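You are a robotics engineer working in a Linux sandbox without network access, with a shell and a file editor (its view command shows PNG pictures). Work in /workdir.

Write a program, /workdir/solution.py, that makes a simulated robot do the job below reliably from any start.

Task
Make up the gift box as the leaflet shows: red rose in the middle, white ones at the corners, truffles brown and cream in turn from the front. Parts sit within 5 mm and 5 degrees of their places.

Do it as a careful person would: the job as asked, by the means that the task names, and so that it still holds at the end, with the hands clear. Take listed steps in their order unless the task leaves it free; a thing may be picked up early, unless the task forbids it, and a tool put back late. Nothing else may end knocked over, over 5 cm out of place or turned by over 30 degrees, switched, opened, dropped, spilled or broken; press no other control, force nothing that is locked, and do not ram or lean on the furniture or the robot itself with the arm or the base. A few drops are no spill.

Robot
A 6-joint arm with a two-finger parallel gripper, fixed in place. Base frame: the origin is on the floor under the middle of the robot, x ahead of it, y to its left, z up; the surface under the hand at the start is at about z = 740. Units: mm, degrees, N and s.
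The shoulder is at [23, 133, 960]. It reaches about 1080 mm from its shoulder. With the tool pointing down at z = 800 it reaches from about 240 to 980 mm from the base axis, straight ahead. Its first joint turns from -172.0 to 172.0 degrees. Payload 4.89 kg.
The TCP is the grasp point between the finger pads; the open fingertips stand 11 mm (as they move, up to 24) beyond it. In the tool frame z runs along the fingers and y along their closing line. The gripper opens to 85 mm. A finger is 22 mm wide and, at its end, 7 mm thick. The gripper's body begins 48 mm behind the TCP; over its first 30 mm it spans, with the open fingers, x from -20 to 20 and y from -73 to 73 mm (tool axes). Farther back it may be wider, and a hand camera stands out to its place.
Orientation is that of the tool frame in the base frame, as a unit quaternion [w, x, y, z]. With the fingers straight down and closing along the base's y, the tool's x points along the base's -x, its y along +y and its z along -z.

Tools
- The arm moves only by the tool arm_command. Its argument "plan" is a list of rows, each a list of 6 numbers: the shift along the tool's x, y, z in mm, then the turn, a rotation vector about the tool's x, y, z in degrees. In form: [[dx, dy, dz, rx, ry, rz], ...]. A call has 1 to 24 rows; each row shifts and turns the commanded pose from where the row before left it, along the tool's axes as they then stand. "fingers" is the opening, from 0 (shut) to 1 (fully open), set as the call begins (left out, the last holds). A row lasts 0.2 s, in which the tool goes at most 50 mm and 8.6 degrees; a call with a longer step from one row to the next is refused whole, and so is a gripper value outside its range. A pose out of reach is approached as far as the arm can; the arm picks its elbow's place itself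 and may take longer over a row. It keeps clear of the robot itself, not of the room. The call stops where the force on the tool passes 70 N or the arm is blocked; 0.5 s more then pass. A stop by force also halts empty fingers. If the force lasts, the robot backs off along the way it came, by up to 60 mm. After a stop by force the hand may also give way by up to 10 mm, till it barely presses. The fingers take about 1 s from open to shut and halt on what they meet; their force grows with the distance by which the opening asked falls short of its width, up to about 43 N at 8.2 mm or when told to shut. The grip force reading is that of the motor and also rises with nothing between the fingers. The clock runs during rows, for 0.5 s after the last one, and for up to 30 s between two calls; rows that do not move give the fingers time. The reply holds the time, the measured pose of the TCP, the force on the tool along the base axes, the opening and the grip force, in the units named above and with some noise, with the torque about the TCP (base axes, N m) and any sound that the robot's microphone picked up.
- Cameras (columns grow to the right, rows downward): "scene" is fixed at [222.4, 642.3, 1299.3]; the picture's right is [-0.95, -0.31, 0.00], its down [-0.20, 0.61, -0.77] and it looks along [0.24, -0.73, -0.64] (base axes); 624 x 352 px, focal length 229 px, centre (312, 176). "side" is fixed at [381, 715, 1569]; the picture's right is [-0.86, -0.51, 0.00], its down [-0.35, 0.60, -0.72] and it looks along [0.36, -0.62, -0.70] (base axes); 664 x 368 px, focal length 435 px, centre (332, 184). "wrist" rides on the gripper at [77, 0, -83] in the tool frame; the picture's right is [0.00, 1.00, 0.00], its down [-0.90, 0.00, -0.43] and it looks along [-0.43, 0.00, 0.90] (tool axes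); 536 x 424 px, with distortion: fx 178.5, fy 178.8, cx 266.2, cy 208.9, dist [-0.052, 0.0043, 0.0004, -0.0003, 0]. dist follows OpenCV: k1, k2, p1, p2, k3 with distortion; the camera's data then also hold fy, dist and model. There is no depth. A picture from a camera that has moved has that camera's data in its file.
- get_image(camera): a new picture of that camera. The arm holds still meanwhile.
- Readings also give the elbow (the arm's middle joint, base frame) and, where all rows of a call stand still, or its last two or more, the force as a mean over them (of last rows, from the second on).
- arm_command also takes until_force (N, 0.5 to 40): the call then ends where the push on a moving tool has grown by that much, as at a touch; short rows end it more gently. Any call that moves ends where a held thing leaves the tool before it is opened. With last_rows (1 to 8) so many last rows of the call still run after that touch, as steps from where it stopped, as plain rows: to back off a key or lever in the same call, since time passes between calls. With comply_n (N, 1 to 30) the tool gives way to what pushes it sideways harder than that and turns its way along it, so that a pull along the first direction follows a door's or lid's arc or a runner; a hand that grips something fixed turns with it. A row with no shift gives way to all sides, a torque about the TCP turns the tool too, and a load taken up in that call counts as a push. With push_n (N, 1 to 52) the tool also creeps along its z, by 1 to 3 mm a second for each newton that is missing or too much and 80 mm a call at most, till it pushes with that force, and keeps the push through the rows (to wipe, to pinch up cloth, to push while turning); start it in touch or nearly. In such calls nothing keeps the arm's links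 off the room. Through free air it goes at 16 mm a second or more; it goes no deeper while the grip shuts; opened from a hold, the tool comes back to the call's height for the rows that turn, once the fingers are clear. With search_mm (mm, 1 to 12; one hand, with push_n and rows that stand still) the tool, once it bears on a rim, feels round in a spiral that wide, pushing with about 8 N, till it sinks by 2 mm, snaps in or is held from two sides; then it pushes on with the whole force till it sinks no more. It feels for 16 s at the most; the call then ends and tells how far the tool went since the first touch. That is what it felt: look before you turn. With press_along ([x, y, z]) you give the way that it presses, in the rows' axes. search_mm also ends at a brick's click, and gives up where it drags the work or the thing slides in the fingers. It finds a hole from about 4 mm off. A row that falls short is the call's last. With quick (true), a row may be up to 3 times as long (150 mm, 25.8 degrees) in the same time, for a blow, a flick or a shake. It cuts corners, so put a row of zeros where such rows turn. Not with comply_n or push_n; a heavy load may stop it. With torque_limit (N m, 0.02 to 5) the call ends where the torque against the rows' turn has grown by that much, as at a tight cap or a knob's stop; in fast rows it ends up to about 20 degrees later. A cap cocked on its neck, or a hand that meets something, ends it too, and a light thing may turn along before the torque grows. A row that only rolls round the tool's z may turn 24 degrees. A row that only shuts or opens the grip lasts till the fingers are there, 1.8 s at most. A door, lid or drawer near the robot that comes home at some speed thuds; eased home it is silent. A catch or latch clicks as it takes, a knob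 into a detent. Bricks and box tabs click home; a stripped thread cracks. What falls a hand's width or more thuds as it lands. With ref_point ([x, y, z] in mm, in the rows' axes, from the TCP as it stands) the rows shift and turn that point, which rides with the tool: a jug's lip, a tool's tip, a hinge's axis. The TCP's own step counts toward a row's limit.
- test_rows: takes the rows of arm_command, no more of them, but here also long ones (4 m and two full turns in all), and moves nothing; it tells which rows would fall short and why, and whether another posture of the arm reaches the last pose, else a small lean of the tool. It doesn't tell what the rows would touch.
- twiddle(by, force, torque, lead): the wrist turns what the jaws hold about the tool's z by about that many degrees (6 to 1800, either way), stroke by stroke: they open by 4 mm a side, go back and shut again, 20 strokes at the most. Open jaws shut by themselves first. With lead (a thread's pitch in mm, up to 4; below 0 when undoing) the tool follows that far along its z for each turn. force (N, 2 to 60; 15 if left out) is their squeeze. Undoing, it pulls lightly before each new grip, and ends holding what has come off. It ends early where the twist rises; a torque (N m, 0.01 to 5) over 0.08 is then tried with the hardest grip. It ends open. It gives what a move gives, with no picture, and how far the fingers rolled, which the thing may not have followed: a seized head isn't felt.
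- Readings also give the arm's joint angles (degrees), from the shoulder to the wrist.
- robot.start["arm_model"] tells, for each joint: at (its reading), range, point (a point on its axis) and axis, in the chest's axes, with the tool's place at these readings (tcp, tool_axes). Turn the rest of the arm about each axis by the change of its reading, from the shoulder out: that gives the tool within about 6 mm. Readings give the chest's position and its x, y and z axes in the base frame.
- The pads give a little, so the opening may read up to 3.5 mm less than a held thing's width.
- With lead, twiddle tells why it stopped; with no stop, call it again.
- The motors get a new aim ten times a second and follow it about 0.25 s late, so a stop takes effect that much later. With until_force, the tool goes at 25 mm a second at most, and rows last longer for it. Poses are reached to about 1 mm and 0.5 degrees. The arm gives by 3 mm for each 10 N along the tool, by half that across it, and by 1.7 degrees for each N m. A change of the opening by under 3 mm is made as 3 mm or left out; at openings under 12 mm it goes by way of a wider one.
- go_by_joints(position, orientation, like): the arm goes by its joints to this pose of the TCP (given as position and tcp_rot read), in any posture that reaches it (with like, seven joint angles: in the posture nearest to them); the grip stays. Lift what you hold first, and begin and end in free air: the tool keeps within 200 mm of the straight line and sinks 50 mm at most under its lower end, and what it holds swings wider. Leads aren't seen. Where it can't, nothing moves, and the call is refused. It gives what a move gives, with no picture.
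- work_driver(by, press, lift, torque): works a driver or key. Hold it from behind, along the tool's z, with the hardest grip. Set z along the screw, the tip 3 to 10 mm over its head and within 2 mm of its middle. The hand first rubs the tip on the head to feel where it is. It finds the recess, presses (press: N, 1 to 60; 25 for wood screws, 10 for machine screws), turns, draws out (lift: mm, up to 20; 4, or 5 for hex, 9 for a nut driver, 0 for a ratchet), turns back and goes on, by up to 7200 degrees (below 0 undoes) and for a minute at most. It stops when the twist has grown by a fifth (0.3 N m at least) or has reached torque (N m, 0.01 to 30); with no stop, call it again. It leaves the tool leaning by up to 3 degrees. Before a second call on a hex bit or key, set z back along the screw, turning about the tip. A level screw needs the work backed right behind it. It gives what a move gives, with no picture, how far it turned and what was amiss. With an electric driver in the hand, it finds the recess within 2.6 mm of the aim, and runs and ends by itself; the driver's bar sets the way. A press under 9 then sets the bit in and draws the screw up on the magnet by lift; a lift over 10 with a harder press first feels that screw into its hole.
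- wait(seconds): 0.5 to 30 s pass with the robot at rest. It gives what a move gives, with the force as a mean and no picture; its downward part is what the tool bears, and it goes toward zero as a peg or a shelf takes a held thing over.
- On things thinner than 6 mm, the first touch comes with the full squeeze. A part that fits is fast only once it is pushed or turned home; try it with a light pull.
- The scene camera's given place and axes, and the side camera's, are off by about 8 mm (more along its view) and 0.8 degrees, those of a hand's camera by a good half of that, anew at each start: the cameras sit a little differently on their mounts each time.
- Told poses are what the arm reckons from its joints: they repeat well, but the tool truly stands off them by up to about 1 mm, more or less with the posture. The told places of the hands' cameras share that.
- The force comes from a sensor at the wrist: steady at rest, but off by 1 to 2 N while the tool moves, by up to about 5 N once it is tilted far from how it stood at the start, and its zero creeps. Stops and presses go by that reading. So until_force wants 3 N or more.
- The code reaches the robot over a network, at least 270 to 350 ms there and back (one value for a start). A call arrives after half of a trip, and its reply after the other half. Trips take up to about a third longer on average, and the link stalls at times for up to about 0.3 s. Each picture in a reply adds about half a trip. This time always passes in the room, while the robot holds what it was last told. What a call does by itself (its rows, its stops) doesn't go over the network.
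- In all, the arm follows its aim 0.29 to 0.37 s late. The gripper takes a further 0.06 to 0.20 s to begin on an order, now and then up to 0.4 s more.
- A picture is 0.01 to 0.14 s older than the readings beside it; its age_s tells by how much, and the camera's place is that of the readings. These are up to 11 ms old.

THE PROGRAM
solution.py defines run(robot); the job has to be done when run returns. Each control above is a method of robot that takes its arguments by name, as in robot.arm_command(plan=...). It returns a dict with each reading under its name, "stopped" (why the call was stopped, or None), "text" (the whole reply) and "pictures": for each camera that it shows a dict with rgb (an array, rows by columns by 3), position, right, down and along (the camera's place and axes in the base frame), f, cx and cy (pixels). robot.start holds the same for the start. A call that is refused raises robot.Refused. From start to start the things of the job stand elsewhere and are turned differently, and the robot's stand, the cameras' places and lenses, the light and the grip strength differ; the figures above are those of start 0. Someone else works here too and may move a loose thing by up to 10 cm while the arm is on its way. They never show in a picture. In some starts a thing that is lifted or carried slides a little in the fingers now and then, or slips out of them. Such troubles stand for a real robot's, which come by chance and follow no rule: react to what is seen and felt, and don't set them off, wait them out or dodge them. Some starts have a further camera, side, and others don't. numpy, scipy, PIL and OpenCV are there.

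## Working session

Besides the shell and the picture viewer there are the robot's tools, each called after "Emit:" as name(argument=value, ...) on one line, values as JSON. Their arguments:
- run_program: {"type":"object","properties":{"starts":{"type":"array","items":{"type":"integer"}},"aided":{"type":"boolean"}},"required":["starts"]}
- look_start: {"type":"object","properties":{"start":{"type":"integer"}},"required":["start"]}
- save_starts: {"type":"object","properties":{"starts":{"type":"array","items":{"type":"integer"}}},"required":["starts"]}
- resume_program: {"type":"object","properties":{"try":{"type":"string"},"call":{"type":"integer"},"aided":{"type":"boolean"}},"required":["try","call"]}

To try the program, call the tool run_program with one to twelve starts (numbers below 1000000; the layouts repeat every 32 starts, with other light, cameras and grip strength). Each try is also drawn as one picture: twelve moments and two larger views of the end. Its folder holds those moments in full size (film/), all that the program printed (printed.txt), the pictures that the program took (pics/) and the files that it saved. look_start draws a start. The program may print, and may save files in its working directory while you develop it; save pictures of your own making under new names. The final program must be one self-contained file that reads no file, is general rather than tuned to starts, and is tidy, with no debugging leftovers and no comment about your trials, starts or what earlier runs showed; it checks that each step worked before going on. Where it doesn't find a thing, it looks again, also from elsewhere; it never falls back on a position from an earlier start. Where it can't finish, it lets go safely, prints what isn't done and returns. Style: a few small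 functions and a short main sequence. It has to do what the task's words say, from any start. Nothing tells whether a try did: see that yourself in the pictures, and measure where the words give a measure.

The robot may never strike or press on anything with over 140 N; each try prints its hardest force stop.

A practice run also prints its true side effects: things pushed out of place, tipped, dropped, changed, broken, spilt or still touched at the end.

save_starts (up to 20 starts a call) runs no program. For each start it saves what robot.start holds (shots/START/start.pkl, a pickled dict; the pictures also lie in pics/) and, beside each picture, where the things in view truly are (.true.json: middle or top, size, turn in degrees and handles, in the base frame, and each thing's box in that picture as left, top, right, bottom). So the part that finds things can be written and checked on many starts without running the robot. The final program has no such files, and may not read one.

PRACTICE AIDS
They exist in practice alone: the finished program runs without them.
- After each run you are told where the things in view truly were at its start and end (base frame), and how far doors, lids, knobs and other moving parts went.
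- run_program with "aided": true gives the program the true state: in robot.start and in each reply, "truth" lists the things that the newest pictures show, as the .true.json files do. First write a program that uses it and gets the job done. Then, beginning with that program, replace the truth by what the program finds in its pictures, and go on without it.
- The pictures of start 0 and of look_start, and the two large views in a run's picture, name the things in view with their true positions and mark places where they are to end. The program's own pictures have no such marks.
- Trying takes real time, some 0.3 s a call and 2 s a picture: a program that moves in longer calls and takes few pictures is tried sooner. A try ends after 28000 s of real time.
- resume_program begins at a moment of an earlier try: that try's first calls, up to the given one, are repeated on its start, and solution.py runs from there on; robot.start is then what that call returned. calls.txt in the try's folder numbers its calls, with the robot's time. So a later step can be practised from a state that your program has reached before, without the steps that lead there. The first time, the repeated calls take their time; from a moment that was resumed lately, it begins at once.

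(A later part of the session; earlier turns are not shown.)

View /workdir/tmp/v.png

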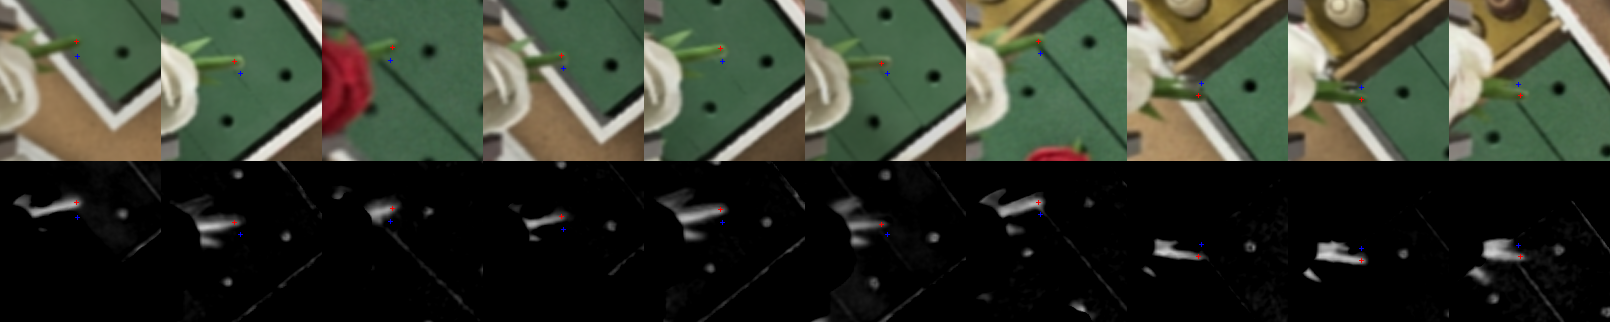

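```bash
cd /workdir && wc -l src/*.py && cat src/p1_geometry.py src/p2_vision.py
```

```text
   78 src/p1_geometry.py
  306 src/p2_vision.py
  112 src/p3_fallen.py
  200 src/p4_arm.py
  112 src/p5_parts.py
  208 src/p6_bench.py
  308 src/p7_job.py
 1324 total
"""Makes up the gift box in the leaflet's order: divider, liner, foam bars, insert, truffles, card and roses.

The wrist camera is first calibrated on the box. Each part is then found again just before it's taken, lowered into
its place until it's felt to arrive, and checked from above. A part that slips from the fingers is looked for and
picked up again.
"""
from dataclasses import dataclass, replace
from itertools import combinations, product

import cv2
import numpy as np
from scipy import ndimage
from scipy.spatial.distance import cdist
from scipy.spatial.transform import Rotation

# ---------------------------------------------------------------- geometry (mm, degrees)

X, Y, UP = np.eye(3)
TABLE = 740
inv = np.linalg.inv
norm = np.linalg.norm


def rot(vector):
    return Rotation.from_rotvec(vector, degrees=True).as_matrix()


def rotvec(matrix):
    return Rotation.from_matrix(matrix).as_rotvec(degrees=True)


def unit(angle):
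    return np.array([np.cos(np.radians(angle)), np.sin(np.radians(angle)), 0])


def heading(vector):
    return np.degrees(np.arctan2(vector[1], vector[0]))


def wrap(angle, period=360):
    return (angle + period / 2) % period - period / 2


def frame(position=(0, 0, 0), axes=np.eye(3)):
    pose = np.eye(4)
    pose[:3, :3], pose[:3, 3] = axes, position
    return pose


def flat(x=0, y=0, z=0, yaw=0):
    return frame((x, y, z), rot(UP * yaw))


def nudge(six):
    return frame(six[:3], rot(six[3:]))


def shifted(pose, vector):
    return frame(at(pose) + vector, pose[:3, :3])


def at(pose):
    return pose[:3, 3]


def yaw_of(pose):
    return heading(pose[:3, 0])


def carry(pose, points):
    return np.asarray(points, float) @ pose[:3, :3].T + at(pose)


def apart(a, b):
    """Distance of two points, seen from above."""
    return norm(np.subtract(a[:2], b[:2]))


# ---------------------------------------------------------------- vision

# Ranges of mean log brightness, log(red / green) and log(green / blue), with the box's paint balanced to PAINT.
PAINT = np.array([220, 220, 212])
COLOURS = {
    'white': ((4.75, -.11, -.10), (9, .11, .19)),
    'pale': ((4.5, -.11, -.10), (9, .16, .32)),
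    'black': ((0, -.22, -.18), (4.65, .10, .16)),
    'green': ((3.2, -.80, .10), (5.0, -.25, .60)),
    'gold': ((3.8, -.02, .30), (9, .22, 1.5)),
    'wood': ((4.5, .00, .17), (9, .27, .62)),
    'brown': ((2.8, .10, .00), (4.85, .80, .55)),
    'pink': ((4.2, .20, -.60), (9, .95, .02)),
    'red': ((3.0, .95, -.80), (9, 3.0, .50)),
}

# How far a fit may readily shift and turn a thing, along and about its own axes.
LYING = np.array([4, 4, 0, 0, 0, 4.])
FREE = np.array([4, 4, 6, 0, 0, 4.])
LOOSE = np.array([4, 4, 6, 6, 6, 4.])
KNOWN = np.array([.7, .7, 0, 0, 0, .4])


def tones(rgb):
    log = np.log(np.maximum(rgb, 0) + 4)
    return np.stack([log.mean(-1), log[..., 0] - log[..., 1], log[..., 1] - log[..., 2]], -1)


def coloured(rgb, name):
    low, high = COLOURS[name]
    tone = tones(rgb)
    return ((tone > low) & (tone < high)).all(-1)


def blur(image, sigma):
    return cv2.GaussianBlur(np.float32(image), (0, 0), sigma)


def fingertip(gap):
    """How far the fingertips stand beyond the TCP."""
    return np.interp(gap, [0, 25, 40, 55, 70, 85], [24.3, 24.1, 22.8, 20.2, 16.6, 11.1])


def solve(errors, weights, guess, scale):
    """Least squares that discounts errors over scale and keeps unknowns that nothing fixes near zero."""
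    error, eye = errors(guess), np.eye(len(guess))
    slope = np.array([errors(guess + 1e-3 * axis) - error for axis in eye]).T / 1e-3
    step = np.zeros(len(guess))
    for _ in range(8):
        weighted = slope.T * weights / (1 + ((error + slope @ step) / scale) ** 2)
        step = -np.linalg.solve(weighted @ slope + eye, weighted @ error + guess)
    return guess + step


class View:
    """One picture of the wrist camera, with the hand's pose and opening."""

    def __init__(self, picture, tool, gap, mount, gains):
        self.rgb = blur(picture['rgb'] * gains, .6)
        self.covered = np.zeros(self.rgb.shape[:2], np.uint8)
        axes = rot(rotvec(np.array([picture[k] for k in ('right', 'down', 'along')]).T))
        self.told = frame(picture['position'], axes)
        self.pose, self.tool, self.gap = self.told @ mount, tool, gap
        self.focal = np.array([picture['f'], picture['fy']])
        self.middle = np.array([picture['cx'], picture['cy']])
        self.dist = picture['dist']

    def project(self, points):
        local = carry(inv(self.pose), points)
        xy = np.clip(local[..., :2] / np.maximum(local[..., 2:], 1), -3, 3)
        k1, k2, p1, p2, k3 = self.dist
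        r2 = (xy ** 2).sum(-1, keepdims=True)
        scale = 1 + r2 * (k1 + r2 * (k2 + r2 * k3)) + 2 * (p1 * xy[..., 1:] + p2 * xy[..., :1])
        return (xy * scale + r2 * [p2, p1]) * self.focal + self.middle

    def pixels(self, uv):
        rows = uv.reshape(len(uv), -1, 2).astype(np.float32)
        rgb = cv2.remap(self.rgb, rows, None, cv2.INTER_CUBIC, borderMode=cv2.BORDER_REPLICATE)
        return rgb.reshape(*uv.shape[:-1], 3)

    def cover(self, points):
        """Marks what lies behind a body with these corners as unseen."""
        hull = cv2.convexHull(self.project(points).astype(np.int32))
        cv2.polylines(cv2.fillConvexPoly(self.covered, hull, 1), [hull], True, 1, 5)

    def sees(self, points):
        """Which points lie in the picture, neither covered nor behind the gripper."""
        uv = self.project(points)
        within = np.clip(uv, 3, np.array(self.covered.shape[::-1]) - 4)
        clear = (uv == within).all(-1) & (self.covered[within[..., 1].astype(int), within[..., 0].astype(int)] == 0)
        eye = at(inv(self.tool) @ self.pose)
        ray = carry(inv(self.tool), points) - eye
        share = (12 - eye[0]) / np.minimum(ray[..., 0], -1e-3)
        y, z = eye[1] + share * ray[..., 1], eye[2] + share * ray[..., 2]
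        between = (abs(y) * 1.3 < self.gap / 2 - 1) & (z > -25)
        return clear & ((z > fingertip(self.gap) + 3) | between | (share > 1))

    def top_view(self, plane, radius, grain):
        """The picture laid onto a square of a plane: colours, which are seen, and their places in the plane."""
        steps = np.arange(-round(radius / grain), round(radius / grain) + 1) * grain
        places = np.dstack(np.meshgrid(steps, steps, 0))
        points = carry(plane, places)
        return self.pixels(self.project(points)), self.sees(points), places


class Trace:
    """The picture's edges next to those of a shape. A wall that faces the camera ends at its foot."""

    def __init__(self, view, shape, pose, window):
        facing = ((at(inv(pose) @ view.pose) - shape.points) * shape.normals).sum(1) > 0
        self.view, self.points = view, shape.points - np.outer(shape.walls * facing, UP)
        self.seen = view.sees(carry(pose, self.points))
        uv = view.project(carry(pose, self.points))
        along = view.project(carry(pose, self.points + .5 * np.cross(UP, shape.normals))) - uv
        along /= norm(along, axis=1, keepdims=True) + 1e-9
        outward = view.project(carry(pose, self.points + .5 * shape.normals)) - uv
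        self.across = along[:, ::-1] * [1, -1]
        self.across *= np.sign((outward * self.across).sum(1, keepdims=True))
        steps = np.arange(-window - 1, window + 1.01, .25)
        line = uv[:, None] + steps[:, None] * self.across[:, None]
        profile = sum(view.pixels(line + k * along[:, None]) for k in (-.8, 0, .8)) @ shape.channel / 3
        fall, steps = profile[:, :-6] - profile[:, 6:], steps[3:-3]
        best = (fall * (1 - .3 * (steps / window) ** 2))[:, 1:-1].argmax(1) + 1
        a, b, c = (fall[np.arange(len(fall)), best + k] for k in (-1, 0, 1))
        offset = steps[best] + .25 * np.clip((c - a) / np.maximum(4 * b - 2 * a - 2 * c, 1e-6), -2, 2)
        self.uv = uv + offset[:, None] * self.across
        self.strength = np.clip(b / 5 - .4, 0, 1) * self.seen

    def misfit(self, pose):
        return ((self.view.project(carry(pose, self.points)) - self.uv) * self.across).sum(1)


@dataclass(eq=False)
class Shape:
    """A thing's edges, with its origin under its middle. `channel` is higher on it than beside it."""
    edges: list
    top: float
    channel: tuple
    colour: str
    period: int = 180       # the turn after which it looks the same
    inset: float = 4        # how far inside the edges its colour is checked, unless `spots` are given
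    spots: list = None
    grain: float = 3        # mm to a cell of the search
    twins: tuple = ()       # poses that look almost the same

    def __post_init__(self):
        edges = np.array(self.edges)
        self.points, self.normals, self.walls = edges[:, :3], edges[:, 3:6], edges[:, 6]
        self.weights = edges[:, 7] / edges[:, 7].sum()
        self.patches = np.array(self.spots or self.points - self.inset * self.normals)[:, :3]
        self.radius = norm(self.points[:, :2], axis=1).max()

    def corners(self, pose):
        """Points whose hull holds the thing."""
        return carry(pose, [*self.points, *(self.points - np.outer(self.walls, UP)), np.zeros(3)])

    def tinted(self, view, pose):
        """The share of its patches in sight that have its colour."""
        patches = carry(pose, self.patches)
        right = coloured(view.pixels(view.project(patches)), self.colour)[view.sees(patches)]
        return right.sum() / max(len(right), 1)

    def fit(self, view, pose, slack=LYING, windows=(4, 2.5, 1.5), least=.45):
        """Lays the edges on the picture. Gives the pose and its support: the share of edges that bear it out."""
        free, change = np.diag(slack)[slack > 0], np.zeros((slack > 0).sum())
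        for window in windows:
            trace = Trace(view, self, pose @ nudge(change @ free), window)
            change = solve(lambda q: trace.misfit(pose @ nudge(q @ free)), trace.strength, change, window / 3)
        pose = pose @ nudge(change @ free)
        agrees = trace.strength * (abs(trace.misfit(pose)) < 1)
        by_side = self.weights @ agrees / max(self.weights @ trace.seen, least)
        by_length = agrees.sum() / max(trace.seen.sum(), .67 * least * len(agrees))
        return pose, min(by_side, by_length) * min(1, 1.5 * self.tinted(view, pose))

    def search(self, view, base, radius, spread=None, slack=LYING, count=4):
        """Fitted poses and their support, the best first, around a pose and turned from it by up to spread."""
        grain, half = self.grain, int(self.radius / self.grain) + 2
        rgb, seen, places = view.top_view(base @ flat(z=self.top), radius + half * grain, grain)
        slope = -np.dstack(np.gradient(blur(rgb @ self.channel, .7))[::-1])
        slope *= (seen / (norm(slope, axis=2) + 2))[..., None]
        tint = np.float32(coloured(rgb, self.colour) & seen)
        weights = np.sqrt(self.weights)[:, None] / np.sqrt(self.weights).sum()

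        def match(image, points, values):
            kernel = np.zeros((2 * half + 1, 2 * half + 1, values.shape[1]), np.float32)
            np.add.at(kernel, tuple((points / grain + half).round().astype(int).T[::-1]), values)
            return cv2.matchTemplate(image, kernel, cv2.TM_CCORR)

        spread = self.period / 2 if spread is None else min(spread, self.period / 2)
        steps = int(spread * self.radius / grain / 90 + .5)
        yaws = np.arange(-steps, steps + 1) * spread / max(steps, 1)
        scores = np.array([match(slope, self.points @ turn, self.normals @ turn * weights)
                           * match(tint, self.patches @ turn, np.array([[1 / len(self.patches)]]))
                           for turn in (rot(UP * yaw)[:2].T for yaw in yaws)])
        best, found = scores.max(0), []
        rows, columns = np.nonzero((best == ndimage.maximum_filter(best, 5)) & (best > .04))
        for i in np.argsort(-best[rows, columns])[:count]:
            yaw = yaws[scores[:, rows[i], columns[i]].argmax()]
            pose, support = self.fit(view, base @ flat(*places[rows[i] + half, columns[i] + half], yaw), slack)
            found += [(pose, support)] + [self.fit(view, pose @ twin, slack) for twin in self.twins]
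        return sorted(found, key=lambda f: -f[1])


class Head(Shape):
    """A rose, found as a blob of its colour. Its x runs along the head's longer side."""

    def fit(self, view, pose, *_, **__):
        return pose, self.tinted(view, pose)

    def search(self, view, base, radius, *_, **__):
        rgb, seen, places = view.top_view(base @ flat(z=self.top), radius + 36, self.grain)
        mask = ndimage.binary_closing(coloured(rgb, self.colour), iterations=2)
        mask = ndimage.binary_opening(ndimage.binary_fill_holes(mask), iterations=2) & seen
        density = blur(mask, 11 / self.grain) - blur(mask, 24 / self.grain)
        found = []
        for spot in places[(density == ndimage.maximum_filter(density, 15)) & (density > .2)]:
            for _ in range(4):
                distance = norm(places - spot, axis=2)
                head = places[mask & (distance < 30)]
                spot = head.mean(0)
            spread, axes = np.linalg.eigh(np.cov(head[:, :2].T))
            short, long = 4 * np.sqrt(spread)
            around = (mask | ~seen)[(distance > 31) & (distance < 35)].mean()
            if 29 < short < 50 and 38 < long < 62 and norm(spot) < radius:
                found.append((base @ flat(*spot, heading(axes[:, 1])), 1 - 2 * around))
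        return sorted(found, key=lambda f: -f[1])


class Strip(Shape):
    """An upright card, found from above as a thin white line. Its y runs along the line."""

    def fit(self, view, pose, *_, **__):
        return pose, len(self.search(view, pose, 14))

    def search(self, view, base, radius, *_, **__):
        rgb, seen, places = view.top_view(base @ flat(z=self.top), radius + 40, self.grain)
        whiteness = tones(rgb) @ [1, -1, -2]
        ridge = whiteness - ndimage.grey_opening(whiteness, size=round(15 / self.grain))
        peak = np.maximum(ndimage.maximum_filter(ridge, round(25 / self.grain)), .7)
        labels = ndimage.label((ridge > peak / 2) & coloured(rgb, self.colour) & seen, np.ones((3, 3)))[0]
        found = []
        for label in np.nonzero(np.bincount(labels.ravel())[1:] * self.grain ** 2 > 50)[0] + 1:
            line = places[labels == label]
            spread, axes = np.linalg.eigh(np.cov(line[:, :2].T))
            along, across = (line[:, :2] @ axes[:, ::-1]).T
            middle = axes @ [across.mean(), (along.min() + along.max()) / 2]
            if spread[0] < 12 and 49 < np.ptp(along) < 75 and norm(middle) < radius:
                found.append((base @ flat(*middle, 0, wrap(heading(axes[:, 0]), 180)), 1 - norm(middle) / 1000))
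        return sorted(found, key=lambda f: -f[1])


def edge(middle, normal, length, wall=0):
    """Probes along a straight edge: point, outward normal, height of the wall below, weight."""
    count = max(int(length / 7), 3)
    return [[*(middle + t * np.cross(UP, normal)), *normal, wall, 1 / count]
            for t in np.linspace(-length / 2, length / 2, count)]


def rectangle(width, depth, z, wall=0, way=1, corner=3, sides=(X, -X, Y, -Y)):
    """The edges of a block's top, or with way -1 of an opening."""
    size = np.array([width, depth, 0])
    return [probe for n in sides for probe in
            edge(n * size / 2 + UP * z, n * way, max(size.sum() - abs(n) @ size - 2 * corner, .5), wall)]


def circle(diameter, z, way=1, centre=(0, 0), count=12, wall=0):
    normals = [unit(360 * i / count) for i in range(count)]
    return [[*(n * diameter / 2 + [*centre, z]), *n * way, wall, .7 / count] for n in normals]


def stem_end(views, plane):
    """Where a held rose's stem, the one line that is green in all views, ends in a plane of the hand; or None."""
    tops = [view.top_view(view.tool @ plane, 40, .5) for view in views]
    green, places = np.min([rgb @ [-.56, 1, -.46] for rgb, _, _ in tops], axis=0), tops[0][2]
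    ridge = ndimage.uniform_filter1d(green - ndimage.grey_opening(green, size=(41, 1)), 7, axis=0)
    xs, ys = places[0, :, 0], places[:, 0, 1]
    lines = np.array([tip + (tip - head) * xs / 60 for tip in np.arange(-26, 26.1, .5) for head in range(-12, 13)])
    free = (xs > -12) & (xs < 24)
    along = ridge[np.searchsorted(ys[:-1], lines - .25), range(len(xs))] * free
    sums = np.cumsum(along - .35 * along.max() * free, axis=1)
    line, end = np.unravel_index(sums.argmax(), sums.shape)
    return carry(plane, [xs[end - 4], lines[line, end - 4], 0]) if sums.max() > 45 else None


def calibrate(views, shape, poses):
    """The camera's offset on its mount and a thing's pose, from views of it and its rough pose in each."""
    start, guess = flat(*at(poses[0])[:2], TABLE, yaw_of(poses[0])), np.zeros(10)

    def unpack(q):
        mount = nudge(q[:6] * [8, 8, 8, .8, .8, .8])
        for view in views:
            view.pose = view.told @ mount
        return mount, start @ flat(10 * q[6], 10 * q[7], 0, 2 * q[8]), q[9]

    def errors(q):
        _, pose, bloom = unpack(q)
        return np.concatenate([t.misfit(pose) + bloom for t in traces])

    for scale in (8, 2, .7, .4):
        traces = [Trace(view, shape, pose, 3) for view, pose in zip(views, poses)]
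        guess = solve(errors, np.concatenate([t.strength for t in traces]), guess, scale)
        mount, pose, _ = unpack(guess)
        poses = [pose] * len(views)
    return mount, pose
```

```bash
cd /workdir && cat src/p3_fallen.py src/p4_arm.py src/p5_parts.py
```

```text
# ---------------------------------------------------------------- finding a part that has fallen

def region(view, colour, box, spot):
    """How surely each pixel has a colour. Wood and gold are told by being yellower than the table round a spot."""
    if colour not in ('wood', 'gold'):
        return coloured(view.rgb, colour)
    white = np.median(tones(view.pixels(view.project(carry(box, BOX.patches)))), axis=0)
    light, red, yellow = np.moveaxis(tones(blur(view.rgb, .7)) - white, 2, 0)
    near = norm(np.dstack(np.indices(red.shape)[::-1]) - view.project(spot), axis=2) < 110
    table = near & (light > -1.4) & (red > .1) & (red < .45) & (yellow > .17) & (yellow < .6)
    ratio = np.percentile([.66, *red[table] / yellow[table]], 65)
    excess = (ratio * yellow - red) / (.04 if colour == 'wood' else .1)
    return np.clip(excess - .3, 0, 1) * (yellow > .17) * (red > (.05 if colour == 'wood' else -.1)) * (light > -1.6)


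def behind_box(box, eye, points):
    """Which points the box's walls hide from the eye."""
    eye, points = carry(inv(box), eye), carry(inv(box), points)
    at_rim = points + (eye - points) * (60 - points[..., 2:]) / (eye[2] - points[..., 2:])
    inside = [(abs(p[..., :2]) < [130, 93]).all(-1) for p in (points, at_rim)]
    return (points[..., 2] < 55) & (inside[0] != inside[1])


def evolve(score, poses, rng, count, scale, spin):
    """Improves the best poses side by side by ever smaller random changes, till one is left."""
    for scale, count in zip(np.geomspace(scale, .4, 20), np.geomspace(count, 1.5, 20).astype(int)):
        tries = np.repeat(poses[np.argsort(-score(poses, scale))[:count]], 1200 // count, axis=0)
        change = rng.normal(0, scale, (len(tries), 6)) * (rng.random((len(tries), 6)) < .5)
        change[::1200 // count] = 0
        tries[:, :3, 3] += (tries[:, :3, :3] @ change[:, :3, None])[..., 0]
        tries[:, :3, :3] = tries[:, :3, :3] @ rot(change[:, 3:] * spin)
        poses = tries.reshape(count, -1, 4, 4)[range(count), score(tries, scale).reshape(count, -1).argmax(1)]
    return poses[0]


@dataclass
class Hold:
    """A way to hold a block."""
    start: np.ndarray       # the hand's pose on it as the fingers begin to close
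    end: np.ndarray         # and once they have turned it flush with their pads
    width: float
    opening: float
    cost: float


class Block:
    """A part as a plain block with holes in its top. Its origin is in its middle, its x along its length."""

    def __init__(self, size, yaw=0, holes=(), hollow=False, topsy=True):
        self.size, self.hollow = np.array(size, float), hollow
        self.topsy = topsy                              # whether either face may be taken for its top
        self.middle = flat(z=size[2] / 2, yaw=yaw)      # on the part
        self.corners = np.array(list(product((-.5, .5), repeat=3))) * size
        self.inner = np.array(list(product(*[np.linspace(3 - s / 2, s / 2 - 3, s // 40 + 2) for s in size])))
        probes = [[carry(inv(self.middle), p[:3]), UP, 0 * UP, 3 * rot(-yaw * UP) @ p[3:6]] for p in holes]
        for m, n in combinations([X, Y, UP, -X, -Y, -UP], 2):
            along = np.cross(m, n) * size
            for t in np.arange(7 - norm(along) / 2, norm(along) / 2 - 3, 14) / max(norm(along), 1):
                probes.append([(m + n) * size / 2 + t * along, m, n, 1.8 * (m + n)])
        self.probes = np.array(probes).transpose(1, 0, 2)   # points on edges, the two faces there, the way out

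    def match(self, view, image, box, poses, scale):
        """How well the block's colour and outline fit one picture, at each pose."""
        points, m, n, out = self.probes
        axes, middles = poses[:, :3, :3], poses[:, None, :3, 3]

        def read(local):
            places = local @ axes.transpose(0, 2, 1) + middles
            values = cv2.remap(image, np.float32(view.project(places)), None, cv2.INTER_LINEAR)
            return np.where(behind_box(box, at(view.pose), places)[..., None], np.nan, values)

        rays = (at(view.pose) - middles) @ axes - points
        outline = ((rays * m).sum(-1) > 0) != ((rays * n).sum(-1) > 0)
        on, off = read(points - out), read(points + out * max(scale / 3, 1))
        contrast = np.tanh(norm((on - off) * [4, 8, 8, 1], axis=-1)) * (.2 + on[..., 3]) * (1 - .7 * off[..., 3])
        edges = (np.nan_to_num(contrast, nan=.3) * outline).sum(1) / np.maximum(outline.sum(1), len(points) / 2)
        return edges + .7 * np.nan_to_num(read(self.inner)[..., 3], nan=.4).mean(1)

    def find(self, views, colour, box, spot):
        """Its pose near a spot, however it lies, and how well that fits the pictures."""
        regions = [np.where(view.covered, .3, region(view, colour, box, spot)) for view in views]
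        images = [np.float32(np.dstack([tones(view.rgb), blur(mask, 1)])) for view, mask in zip(views, regions)]

        def score(poses, scale):
            lowest = (poses[:, 2, :3] @ self.corners.T).min(1)
            poses[:, 2, 3] = np.maximum(poses[:, 2, 3], TABLE - lowest)
            fits = [self.match(view, image, box, poses, scale) for view, image in zip(views, images)]
            return np.mean(fits, axis=0) - .002 * (poses[:, 2, 3] - TABLE)

        rng, spin = np.random.default_rng(0), 120 / np.hypot(np.roll(self.size, 1), np.roll(self.size, 2))
        poses = np.array([flat(*rng.normal(spot[:2], 35), TABLE + rng.uniform(0, 90), rng.uniform(0, 360))
                          @ frame(axes=rot(rng.normal(0, 12, 3)) @ rot(X * rng.uniform(-100, 100) * (i % 2)))
                          for i in range(8000)])
        rough = evolve(score, poses, rng, 150, 12, spin)
        rolled = [rough @ frame(axes=rot(UP * yaw) @ rot(X * roll)) for yaw in (0, 180) for roll in range(0, 360, 10)]
        best = evolve(score, np.array(rolled), rng, 72, 5, spin)
        return best @ nudge([0, 0, 0, 180 * (self.topsy and best[2, 2] < 0), 0, 0]), score(best[None], 0)[0]

    def holds(self):
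        """Across it from each of its long sides, or on each wall. A board may be swung up as the fingers close."""
        for side, x, pitch, yaw in product((0, 90, 180, 270), (0, 30, -30, 60, -60), (0, 20, -20), (0, 180)):
            width, height = np.roll(self.size[1:], side // 90)
            foot, sideways = frame(axes=rot(X * side)) @ flat(x, 0, -height / 2), side % 180 > 0
            if self.hollow:
                foot, width, height, sideways = flat(yaw=side) @ flat(x, 84, -self.size[2] / 2), 3, self.size[2], 0
            grasp = frame(UP * max(height - 24, height / 2 - 8), rot(Y * pitch)) @ hand(UP * fingertip(width), yaw)
            for swing, margin in product((0, 15, -15, 30, -30) if width == 6 else (0,), (12, 24)):
                opening = width + margin + 2 * height * np.sin(np.radians(abs(swing)))
                cost = 10 * sideways + abs(x) / 20 + abs(pitch) / 6 + abs(swing) / 12 - margin / 1.5
                yield Hold(foot @ frame(axes=rot(X * swing)) @ grasp, foot @ grasp, width, opening, cost)


# ---------------------------------------------------------------- the arm

AXIS = np.array([60., 0, 960])      # the first joint, at the shoulder's height
MAST = 107                          # how far that joint turns before the arm meets its mast
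CAMERA = np.array([77., 0, -82])    # in the tool frame
GRIPPER = [[12, y, 26] for y in (-16, 16)] + [[22, y, -45] for y in (-75, 75)]    # its outline when shut
CRUISE = TABLE + 225                # the TCP's height at which a load clears everything


class Trouble(Exception):
    """A step didn't go as it should."""


class Astray(Trouble):
    """A part is neither in the hand nor in its place, but somewhere near a spot."""

    def __init__(self, text, spot):
        super().__init__(text)
        self.spot = spot


def hand(position, yaw, lean=(0, 0, 0)):
    """A pose of the TCP with the fingers down, closing across yaw, and the camera behind them."""
    return frame(position, rot(lean) @ rot(UP * yaw) @ np.diag([-1., 1, -1]))


def posture(pose):
    """The first joint's angle at a pose, and the span from the shoulder to the forearm's end."""
    wrist = at(pose) - 242 * pose[:3, 2] - AXIS
    bearing = heading(wrist) - np.degrees(np.arcsin(134 / max(norm(wrist[:2]), 134)))
    side = unit(bearing + 90)
    link = np.cross(side, pose[:3, 2])
    return bearing, norm(wrist - 134 * side + 100 * link / norm(link))


def reachable(pose):
    """Within the arm's length, and short of the mast behind it."""
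    bearing, span = posture(pose)
    return abs(bearing) < MAST and span < 808


def hard_way(pose):
    """The heading in which a pose lies out of reach: outward, or round towards the mast."""
    bearing = posture(pose)[0]
    return heading(at(pose) - AXIS) + 90 * np.sign(bearing) * (abs(bearing) >= MAST)


def leaned(pose):
    """The pose with the least lean that the arm needs to get there."""
    axis = -unit(hard_way(pose) + 90)
    poses = (frame(at(pose), rot(angle * axis) @ pose[:3, :3]) for angle in range(45))
    return next((p for p in poses if reachable(p)), pose)


def coordinates(pose):
    """Position, yaw and lean, with the yaw counted so that the last joint stays in its range."""
    axis = np.cross(-UP, pose[:3, 2])
    lean = np.degrees(axis / np.sinc(np.arccos(np.clip(-pose[2, 2], -1, 1)) / np.pi))
    bearing = posture(pose)[0]
    return np.r_[at(pose), bearing + wrap(heading(-rot(-lean) @ pose[:3, 0]) - bearing), lean]


def twist(pose):
    """About the last joint's angle at a pose."""
    return posture(pose)[0] - coordinates(pose)[3]


def clearance(pose, gap, points):
    """The least distance from the hand to things that stand up to these points."""
    x, y, z = carry(inv(pose), points).T
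    up = fingertip(gap) - z
    half_width = np.minimum(gap / 2 + np.interp(up, [6, 8, 38, 60], [7, 12.5, 12.5, 40]), 75)
    half_depth = np.interp(-z, [30, 48, 78, 80], [11, 20, 20, 40])
    to_fingers = np.maximum.reduce([abs(x) - half_depth, abs(y) - half_width, -up])
    to_camera = np.maximum(np.hypot(x - CAMERA[0], y) - 32, z - CAMERA[2] - 22)
    return np.minimum(to_fingers, to_camera).min()


def effort(pose, gap, points):
    """How awkward a pose of the hand is, by its lean, the wrist's twist and the lack of room."""
    lean, turn = norm(coordinates(pose)[4:]), abs(twist(pose))
    if lean > 66 or turn > 165 or not all(reachable(p) and posture(p)[1] > 300 for p in (pose, pose @ flat(z=-45))):
        return np.inf
    return lean / 12 + turn / 60 - min(clearance(pose, gap, points), 12)


class Arm:
    def __init__(self, robot):
        self.robot, self.mount, self.gains = robot, np.eye(4), np.ones(3)
        self.offsets = []       # of the TCP's place, as the camera's data give it, from its readings
        self.load = None        # the held part's pose in the hand
        self.strength = 0       # the hardest squeeze so far
        self.read(robot.start)

    def read(self, reply):
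        self.reading = frame(reply['position'], Rotation.from_quat(np.roll(reply['tcp_rot'], -1)).as_matrix())
        self.pose = shifted(self.reading, np.mean(self.offsets or [0], axis=0))
        self.gap, self.squeeze = reply['finger_gap'], reply['grasp_force']
        self.strength = max(self.strength, self.squeeze)
        if self.load is not None and not self.holding:      # the part may only have shifted to a narrower place
            load, self.load = self.load, None
            if not self.tighten():
                raise Astray('the part slipped out of the fingers', at(self.pose @ load))
            self.load = load
        return reply

    @property
    def holding(self):
        return self.gap > .8 and self.squeeze > 1.5

    def move(self, *goals, step=42, **options):
        """Goes straight through the goals. Tells whether nothing stopped it."""
        marks, path = [coordinates(p) for p in (self.pose, *goals)], [self.pose]
        for a, b in zip(marks, marks[1:]):
            turn = abs(b[3] - a[3]) + norm(b[4:] - a[4:])
            count = int(np.ceil(max(norm(b[:3] - a[:3]) / step, turn / 8)))
            path += [hand(q[:3], q[3], q[4:]) for q in np.linspace(a, b, count + 1)[1:]]
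        rows = [np.r_[at(d), rotvec(d[:3, :3])].tolist() for d in (inv(a) @ b for a, b in zip(path, path[1:]))]
        for i in range(0, len(rows), 24):
            stopped = self.read(self.robot.arm_command(plan=rows[i:i + 24], **options))['stopped']
            if stopped:     # a part that only shifts in the fingers stops the call too
                return 'left the tool' in stopped and len(goals) == 1 and self.move(*goals, step=step, **options)
        return True

    def go(self, *goals, **options):
        """A move through free air, which has to arrive."""
        if not self.move(*goals, **options) or norm(at(self.pose) - at(goals[-1])) > 12:
            raise Trouble('the arm fell short of its goal')

    def travel(self, goal, cruise=CRUISE):
        """Up to a safe height, across and down to the goal. Long ways keep to the nearer end's radius."""
        distance = apart(at(self.pose), at(goal))
        if distance < 25 and abs(twist(goal) - twist(self.pose)) < 25:
            return self.go(goal)
        way = [shifted(p, UP * max(cruise - p[2, 3], 0)) for p in (self.pose, goal)]
        near, far = sorted(way, key=lambda p: norm(at(p)[:2]))
        excess = norm(at(far)[:2]) - norm(at(near)[:2])
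        if excess > 60 and distance > excess + 60:
            way.insert(1, shifted(far, -excess * unit(posture(far)[0])))
        self.go(*map(leaned, way), goal)

    def settle(self, goal):
        """Takes up what a move has left over."""
        for _ in range(3):
            error = inv(self.pose) @ goal
            if norm(at(error)[:2]) < .5 and norm(at(error)) < 1.5 and norm(rotvec(error[:3, :3])) < .3:
                return
            self.go(goal, step=10)

    def lower(self, goal, step=5, force=4):
        """Goes slowly until it touches something. Gives the height that is left."""
        self.move(goal, step=step, until_force=force)
        return self.pose[2, 3] - goal[2, 3]

    def enter(self, goal, depth):
        """Lines up over an opening that deep and goes in until it touches. Gives the height that is left."""
        entry = shifted(goal, UP * (depth + 5))
        if self.lower(entry, step=3) < 2:
            self.settle(entry)
            self.lower(goal, step=np.clip(depth / 14, 1, 2.5))
        return self.pose[2, 3] - goal[2, 3]

    def rise(self, height, step=42):
        self.go(leaned(shifted(self.pose, UP * height)), step=step)

    def grip(self, gap):
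        self.read(self.robot.arm_command(plan=[[0.] * 6], fingers=gap / 85))

    def tighten(self):
        self.grip(max(self.gap - 5, 0))
        return self.holding

    def seize(self, gap, width):
        """Closes to an opening. Tells whether the fingers then hold a thing of about that width."""
        self.grip(gap)
        return (self.holding or gap > 0 and self.tighten()) and abs(self.gap - width) < 2 + width / 6

    def release(self, by):
        self.load = None
        self.grip(min(self.gap + by, 85))
        self.go(leaned(self.pose @ flat(z=-40)), step=15)

    def look(self):
        picture = self.robot.get_image(camera='wrist')['pictures']['wrist']
        self.offsets.append(picture['position'] - carry(self.reading, CAMERA))
        self.pose = shifted(self.reading, self.offsets[-1])
        return View(picture, self.pose, self.gap, self.mount, self.gains)

    def look_at(self, point, height, yaw=None, off=5, lean=0):
        """A picture from over a point, or from as near as the arm gets. The point lies off degrees ahead."""
        if yaw is None:
            yaw = heading(point) + np.clip(wrap(coordinates(self.pose)[3] - heading(point)), -160, 140)
        axes = hand(point, yaw, lean * unit(yaw))[:3, :3]
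        pose = frame(point - axes @ (height * rot(-off * Y)[:, 2] + CAMERA), axes)
        while not reachable(pose):
            pose = shifted(pose, -5 * unit(hard_way(pose)))
        self.travel(pose)
        return self.look()


# ---------------------------------------------------------------- the parts and the leaflet's steps
# The box's x runs to the right and its y to the back, as seen from its label.

WELLS = (-65.6, -26.8, 12.1, 50.9)      # along the insert, from the front
SLOT = 80.4                             # the card's place along the insert
ROWS = (-56, 0, 56)                     # the roses' grid
FLOOR = 8                               # the box's

BOX = Shape(rectangle(268, 194, 60, wall=60) + rectangle(252, 178, 60, way=-1)[::2], 60, (0, 0, 1), 'white')
PLATE = Shape(rectangle(230, 60, 4), 4, (0, 0, 1), 'white')
BOARD = Shape(rectangle(6, 175, 50), 50, (0, 1, 0), 'wood', inset=3, grain=2)
TRAY = Shape(rectangle(168, 174, 36, wall=36, corner=9), 36, (-1, 0, .8), 'black', twins=(flat(yaw=90),))
RIM = Shape(rectangle(168, 174, 36, corner=9, sides=(-X, Y, -Y)), 36, (-.33, -.33, -.33), 'black')
HOLES = [probe for x in ROWS for probe in circle(9, 43, -1, (x, 0), 8)]
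FOAM = Shape(rectangle(159, 54, 44, wall=44) + HOLES, 44, (-.8, 1, -.2), 'green')
CUPS = [probe for y in WELLS for probe in circle(29, 38, -1, (0, y))]
GOLD = Shape(edge([28.5, -8, 38], X, 152, 38) + edge([-28.5, -8, 38], -X, 152, 38)
             + edge([0, -87, 38], -Y, 50, 38) + edge([0, 87, 50], Y, 50, 50)
             + edge([0, SLOT - 1.6, 50], Y, 50) + edge([0, SLOT + 1.6, 50], -Y, 50) + CUPS,
             38, (0, 1, -1), 'gold', period=360, inset=2.5, twins=(flat(y=WELLS[0] + WELLS[3], yaw=180),))
PAPER = Strip(rectangle(2, 55, 60), 60, None, 'pale', period=360, grain=.7)
HOLDER = [[x, y, 13.5] for x in range(-13, 48, 10) for y in range(-50, 51, 10)]     # its top, from the card in it


@dataclass(eq=False)
class Part:
    name: str
    shape: Shape
    foot: float             # its height over the table while it waits
    grips: list             # (x, y, yaw) of the hand on it
    depth: float            # of the fingertips below its top
    width: float            # between the fingers
    opening: float          # to take it
    closing: float          # the opening to ask for, which sets the squeeze
    release: float          # how far the fingers open to let go
    sink: float             # how far the hand takes it down into the box or the part that takes it
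    short: float            # how far short of that it may be felt to stop
    drop: float = 0         # how far it then slides by itself, where there's no room for the fingers
    lift: float = 100       # its height over the table while it's carried
    play: float = 5         # how far its top may be seen off its place
    boxed: Shape = None     # how it looks in the box, if different
    beside: tuple = ()      # a shape next to which it waits, and the places there
    block: Block = None     # its bulk, to find and lift it after a fall

    def __post_init__(self):
        self.boxed = self.boxed or self.shape

    def grasp(self, grip):
        """The hand's pose on the part."""
        return hand([*grip[:2], self.shape.top - self.depth + fingertip(self.width)], grip[2])

    def closing_for(self, strength):
        """A rose is easily crushed, so strong fingers close less far on it."""
        return self.closing + isinstance(self.shape, Head) * (strength - 23) / 12.5

    def holds(self):
        """All ways to hold its block, the usual ones among them."""
        usual = (inv(self.block.middle) @ self.grasp(grip) for grip in self.grips)
        return [*self.block.holds(), *(Hold(pose, pose, self.width, self.opening, -8) for pose in usual)]


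def truffle(name, channel, colour, x):
    ring = Shape(circle(14.6, 30) + circle(9.6, 30, -1), 30, channel, colour, 1, spots=circle(4, 30), grain=1)
    return Part(name, ring, 3.5, [(0, 0, 90)], 16.5, 25.6, 38, 21, 6, sink=13, short=4, drop=3.5, lift=120,
                beside=(PLATE, flat(x), flat(-x)))


def rose(colour, yaw, closing):
    head = Head(circle(50, 92, wall=25), 92, None, colour, spots=circle(10, 92) + circle(22, 92), grain=1.5)
    return Part(colour + ' rose', head, 5, [(0, 0, yaw)], 28, 34, 52, closing, 8, sink=45, short=15, lift=130)


DIVIDER = Part('divider', BOARD, 6, [(0, 0, 90)], 25, 6, 20, 0, 8, sink=52, short=20,
               boxed=replace(BOARD, channel=(1, 0, -1)), block=Block((175, 6, 50), 90))
LINER = Part('liner', TRAY, 0, [(82.6, 0, 90), (-82.6, 0, 90), (0, -85.6, 0), (0, 85.6, 0)], 17, 2.8, 20, 0, 11,
             sink=20, short=4, drop=32, play=8, boxed=RIM, block=Block((168, 174, 36), hollow=True))
BAR = Part('foam bar', FOAM, 0, [(0, 0, 0)], 17, 47.6, 62, 44, 10, sink=25, short=4, drop=23,
           boxed=replace(FOAM, edges=rectangle(159, 54, 44, sides=(X, -X)) + HOLES), block=Block((159, 54, 44), 0, HOLES))
INSERT = Part('insert', GOLD, 0, [(0, -7.35, 180), (0, -7.35, 0)], 14, 16.4, 30, 0, 11, sink=52, short=20,
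              block=Block((174, 57, 38), 90, CUPS, topsy=False))
CARD = Part('card', PAPER, 6.5, [(0, 0, 90), (0, 0, -90)], 20, 1.6, 20, 0, 12, sink=12, short=10, lift=120, play=2.5,
            boxed=Shape(edge([.8, 0, 60], X, 50), 60, (0, 0, 1), 'pale', inset=3),
            beside=(BOARD, flat(-33)))
BROWN = truffle('brown truffle', (1, 0, -.8), 'brown', 29)
CREAM = truffle('cream truffle', (0, -.5, -.5), 'pale', 87)
RED, WHITE, PINK = rose('red', 2, 29.8), rose('white', 7, 30.2), rose('pink', -3, 28.7)


@dataclass(eq=False)
class Step:
    part: Part
    place: np.ndarray       # on its base
    base: 'Step' = None     # the step whose part takes it; the box if None
    way: tuple = ()         # poses on its base through which it goes in, if not straight down


def tuck(row):
    """A bar's way into the loose liner: the left end dips in and draws the liner up to it, then the right follows."""
    marks = (4, .95, 62, 8), (4, .95, 40, 8), (-4.2, .95, 40, 8), (-4.2, .95, 27, 0), (1.5, 1, 27, 0)
    return [nudge([x, share * row, z, 0, -tilt, 0]) for x, share, z, tilt in marks]


def leaflet():
    liner, insert = Step(LINER, flat(-38.3, 0, FLOOR)), Step(INSERT, flat(95, 0, FLOOR))
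    bars = {row: Step(BAR, flat(0, row, 4), liner, tuck(row)) for row in sorted(ROWS, key=abs, reverse=True)}
    truffles = [Step(part, flat(0, y, 22), insert) for part, y in zip((BROWN, CREAM, BROWN, CREAM), WELLS)]
    card = Step(CARD, flat(-1.2, SLOT, 38, 90), insert)
    roses = [Step(part, flat(x, 0, -1, 45), bars[row]) for off_middle, part in ((0, RED), (2, WHITE), (1, PINK))
             for row in ROWS[::-1] for x in ROWS if np.count_nonzero([x, row]) == off_middle]
    return [Step(DIVIDER, flat(56, 0, FLOOR)), liner, *bars.values(), insert, *truffles, card, *roses]
```

```bash
cd /workdir && cat src/p6_bench.py
```

```text
# ---------------------------------------------------------------- finding things

@dataclass(eq=False)
class Sighting:
    shape: Shape
    pose: np.ndarray
    support: float
    failures: int = 0       # of the hand to take the thing


class Bench:
    """What the camera has found: the box, the parts in it and the loose ones around it."""

    def __init__(self, arm):
        self.arm, self.box, self.built, self.loose = arm, None, {}, []
        self.last = {}          # for each shape, where one was last looked for
        self.roses = []         # where roses have been seen; they stand together

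    def find_box(self):
        """Finds the box from high up, and a first guess at how the camera sits on the hand."""
        self.arm.mount, ahead = np.eye(4), heading(at(self.arm.pose if self.box is None else self.box))
        for turn in (0, -30, 30, -60, 60, 15, -15, 45, -45):
            spot = flat(*740 * unit(ahead + turn)[:2], TABLE)
            view = self.arm.look_at(at(spot), 430, ahead + turn)
            found = [f for z in (0, -18, 18) for f in BOX.search(view, shifted(spot, UP * z), 300, slack=FREE)]
            pose, support = max(found, key=lambda f: f[1], default=(None, 0))
            if support > .65:
                pose = pose @ flat(yaw=180 * (pose[:3, 1] @ at(pose) < 0))
                self.arm.mount, self.box = calibrate([view], BOX, [pose])
                return
        raise Trouble('the box is not in sight')

    def calibrate(self):
        """Finds how the camera sits on the hand and its colour cast, from views all round the box."""
        for _ in range(3):
            self.find_box()
            views = []
            for height, yaw, lean, x in ((240, 90, 0, 0), (240, -90, 0, 0), (150, -45, -15, 0), (170, 0, 0, 50),
                                         (170, 0, 0, -50), (150, 45, 15, 0)):
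                middle = carry(self.box, [x, 0, BOX.top])
                views.append(self.arm.look_at(middle, height, yaw_of(self.box) + 90 + yaw, lean=lean))
                found = BOX.search(views[-1], self.box, 25, 5, FREE)[:1] or [(self.box, 0)]
                self.arm.mount, self.box = calibrate(views, BOX, [self.box] * (len(views) - 1) + [found[0][0]])
                if min(BOX.fit(view, self.box, KNOWN)[1] for view in views) < .6:
                    break
            else:
                paint = [view.pixels(view.project(carry(self.box, BOX.patches))) for view in views]
                self.home, self.arm.gains = self.box, (PAINT / np.median(np.vstack(paint), axis=0)) ** 1.2
                return
        raise Trouble('the views of the box disagree')

    def on_table(self, pose):
        """Whether a place is neither in the box nor on the leaflet behind it."""
        x, y, _ = abs(carry(inv(self.box), at(pose)))
        across, back, _ = carry(inv(self.home), at(pose))
        return (x > 134 or y > 97) and back < 135 + 1.2 * max(abs(across) - 150, 0)

    def survey(self, parts, radius=800, turn=0):
        """Looks over the whole table for these parts."""
        wanted = {part.shape: part.foot for part in parts if part.shape.grain > 1} | {PLATE: 0}
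        self.loose = [s for s in self.loose if s.shape not in wanted]
        for offset in (27, 9, -9, -27, -45):
            azimuth = heading(at(self.home)) + offset + turn
            spot = radius * unit(azimuth) + UP * TABLE
            view = self.arm.look_at(spot, 390, azimuth - 90, off=0)
            for shape, foot in wanted.items():
                for pose, support in shape.search(view, frame(spot + UP * foot), 380, count=6):
                    if support > .6 and self.on_table(pose):
                        self.note(Sighting(shape, pose, support - apart(at(pose), spot) / 3000))
        roses = self.sightings(RED.shape, WHITE.shape, PINK.shape)
        self.roses += [at(rose.pose) for rose in roses]
        self.loose = [s for s in self.loose if s not in roses or apart(at(s.pose), np.median(self.roses, axis=0)) < 250]
        for plate in self.sightings(PLATE)[:1]:
            self.note_beside(plate, parts)

    def note(self, new):
        same = [s for s in self.loose if s.shape is new.shape and apart(at(s.pose), at(new.pose)) < 35]
        self.loose = [s for s in self.loose if s not in same] + [max([new, *same], key=lambda s: s.support)]

    def sightings(self, *shapes):
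        """The likeliest first, and among sure ones the nearest."""
        return sorted((s for s in self.loose if s.shape in shapes),
                      key=lambda s: (s.failures, -min(s.support, .75), norm(at(s.pose))))

    def look_closely(self, shape, pose, radius=130):
        """The pose of a thing that should be near this one, from straight above it; or None."""
        height = max(TABLE + 250 - pose[2, 3] - shape.top, 150)
        for rise in (0, 110):
            for _ in range(3):
                view = self.arm.look_at(carry(pose, UP * shape.top), height + rise)
                found = [p for p, support in shape.search(view, pose, radius)
                         if support > .65 and self.on_table(p) == self.on_table(pose)]
                if not found:
                    break
                nearest = min(found, key=lambda p: apart(at(p), at(pose)) // 20)
                shift, pose, rise = apart(at(nearest), at(pose)), nearest, 0
                if shift < 12:
                    return pose
        return None

    def confirm(self, sighting):
        pose = self.look_closely(sighting.shape, sighting.pose)
        self.last[sighting.shape] = sighting.pose if pose is None else pose
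        if pose is None:
            self.loose.remove(sighting)
        else:
            sighting.pose, sighting.support = pose, 1
        return pose is not None

    def locate(self, part, parts):
        """A fresh sighting of a part. Looks over the table again, from elsewhere, where it's missing."""
        for again in ((740, 9), (860, -9), None):
            for sighting in self.sightings(part.shape, part.boxed):
                if self.confirm(sighting):
                    return sighting
            if again:
                self.survey(parts, *again)
                self.note_around(part, 3 * again[1])
        if part.block and part.shape in self.last:
            raise Astray(f'no {part.name} stands upright', at(self.last[part.shape]))
        raise Trouble(f'no {part.name} is in sight')

    def note_beside(self, sighting, parts):
        """Notes the parts that wait next to a thing, whose x is taken to point away from the robot."""
        base = sighting.pose @ flat(yaw=180 * (sighting.pose[:3, 0] @ at(sighting.pose) < 0))
        for part in parts:
            if part.beside[:1] == (sighting.shape,) and not self.sightings(part.shape):
                lift = UP * (TABLE + part.foot - base[2, 3])
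                self.loose += [Sighting(part.shape, shifted(base @ spot, lift), 1) for spot in part.beside[1:]]

    def note_around(self, part, turn):
        """Notes guesses for a small part, which is easily missed from afar: among the roses, or near its last spot."""
        if isinstance(part.shape, Head) and self.roses:
            middle = frame(np.median(self.roses, axis=0))
        elif part.beside and part.shape in self.last:
            middle = self.last[part.shape]
        else:
            return
        guesses = (shifted(middle, 75 * unit(turn + angle)) for angle in (0, 120, 240))
        self.loose += [Sighting(part.shape, pose, .4) for pose in guesses if self.on_table(pose)]

    def obstacles(self, but=None):
        """Points on the tops of all things but the one at this pose, and on the leaflet."""
        leaflet = [[x, 150 + .5 * z, z] for x in range(-260, 261, 20) for z in range(0, 261, 20)]
        loose = [carry(s.pose, s.shape.points) for s in self.loose if s.pose is not but and s.support > .7]
        loose += [carry(s.pose, HOLDER) for s in self.sightings(PAPER)]
        built = [carry(self.box @ pose, step.part.shape.points) for step, pose in self.built.items()]
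        return np.vstack([carry(self.home, leaflet), carry(self.box, BOX.points), *loose, *built])

    def see_box(self, view):
        """Updates the box's pose from a view. Tells whether it was there."""
        for step, pose in self.built.items():
            if isinstance(step.part.shape, Head):
                view.cover(step.part.shape.corners(self.box @ pose))
        found = [BOX.fit(view, self.box, least=.2)]
        if found[0][1] < .75:
            found += BOX.search(view, self.box, 130, 45)
        pose, support = max(found, key=lambda f: f[1])
        if support > .6:
            self.box = pose
        return support > .6

    def see_built(self, view, step, slack=KNOWN):
        for other, pose in self.built.items():
            if other.base is step:
                view.cover(other.part.shape.corners(self.box @ pose))
        pose, support = step.part.boxed.fit(view, self.box @ self.built[step], slack, least=.2)
        if support > .5:
            self.built[step] = inv(self.box) @ pose
        return support > .5

    def view_from_side(self, spot, turn, side, shape):
        """A picture of a spot on the table, without the hand and the known things of a shape."""
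        yaw = heading(spot) + turn
        view = self.arm.look_at(np.r_[spot[:2], TABLE] + 130 * side * unit(yaw + 90), 300, yaw, off=7)
        view.cover(carry(view.tool, GRIPPER))
        others = [s.pose for s in self.sightings(shape) if s.support > .7]
        for pose in others + [self.box @ pose for step, pose in self.built.items() if step.part.shape is shape]:
            view.cover(shape.corners(pose))
        return view

    def hunt(self, part, spot):
        """The pose of the middle of a part that has fallen near a spot."""
        self.arm.rise(40)
        self.arm.grip(0)
        self.see_box(self.arm.look_at(carry(self.box, UP * BOX.top), 260))
        for turn in (45, 20, 70):
            views = [self.view_from_side(spot, turn - back, side, part.shape)
                     for back, side in ((0, 1), (0, -1), (45, 0), (90, -1), (90, 1))]
            middle, score = part.block.find(views, part.shape.colour, self.box, spot)
            if score > .6 and apart(at(middle), spot) < 90:
                return middle
            spot = at(middle) if score > .6 else spot
        raise Trouble(f'the fallen {part.name} is not in sight')

    def place(self, step):
        """Where a step's part belongs, in the base frame."""
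        return self.box @ self.built.get(step.base, np.eye(4)) @ step.place

    def accept(self, step, pose):
        """Counts a step's part as built if this pose of it is that of its place."""
        shape, error = step.part.shape, inv(self.place(step)) @ pose
        turn = rot(UP * (wrap(yaw_of(error), shape.period) - yaw_of(error))) @ error[:3, :3]
        if norm(carry(error, UP * shape.top)[:2]) < step.part.play and abs(error[2, 3]) < 6 and norm(rotvec(turn)) < 5:
            self.built[step] = inv(self.box) @ self.place(step)
        return step in self.built
```

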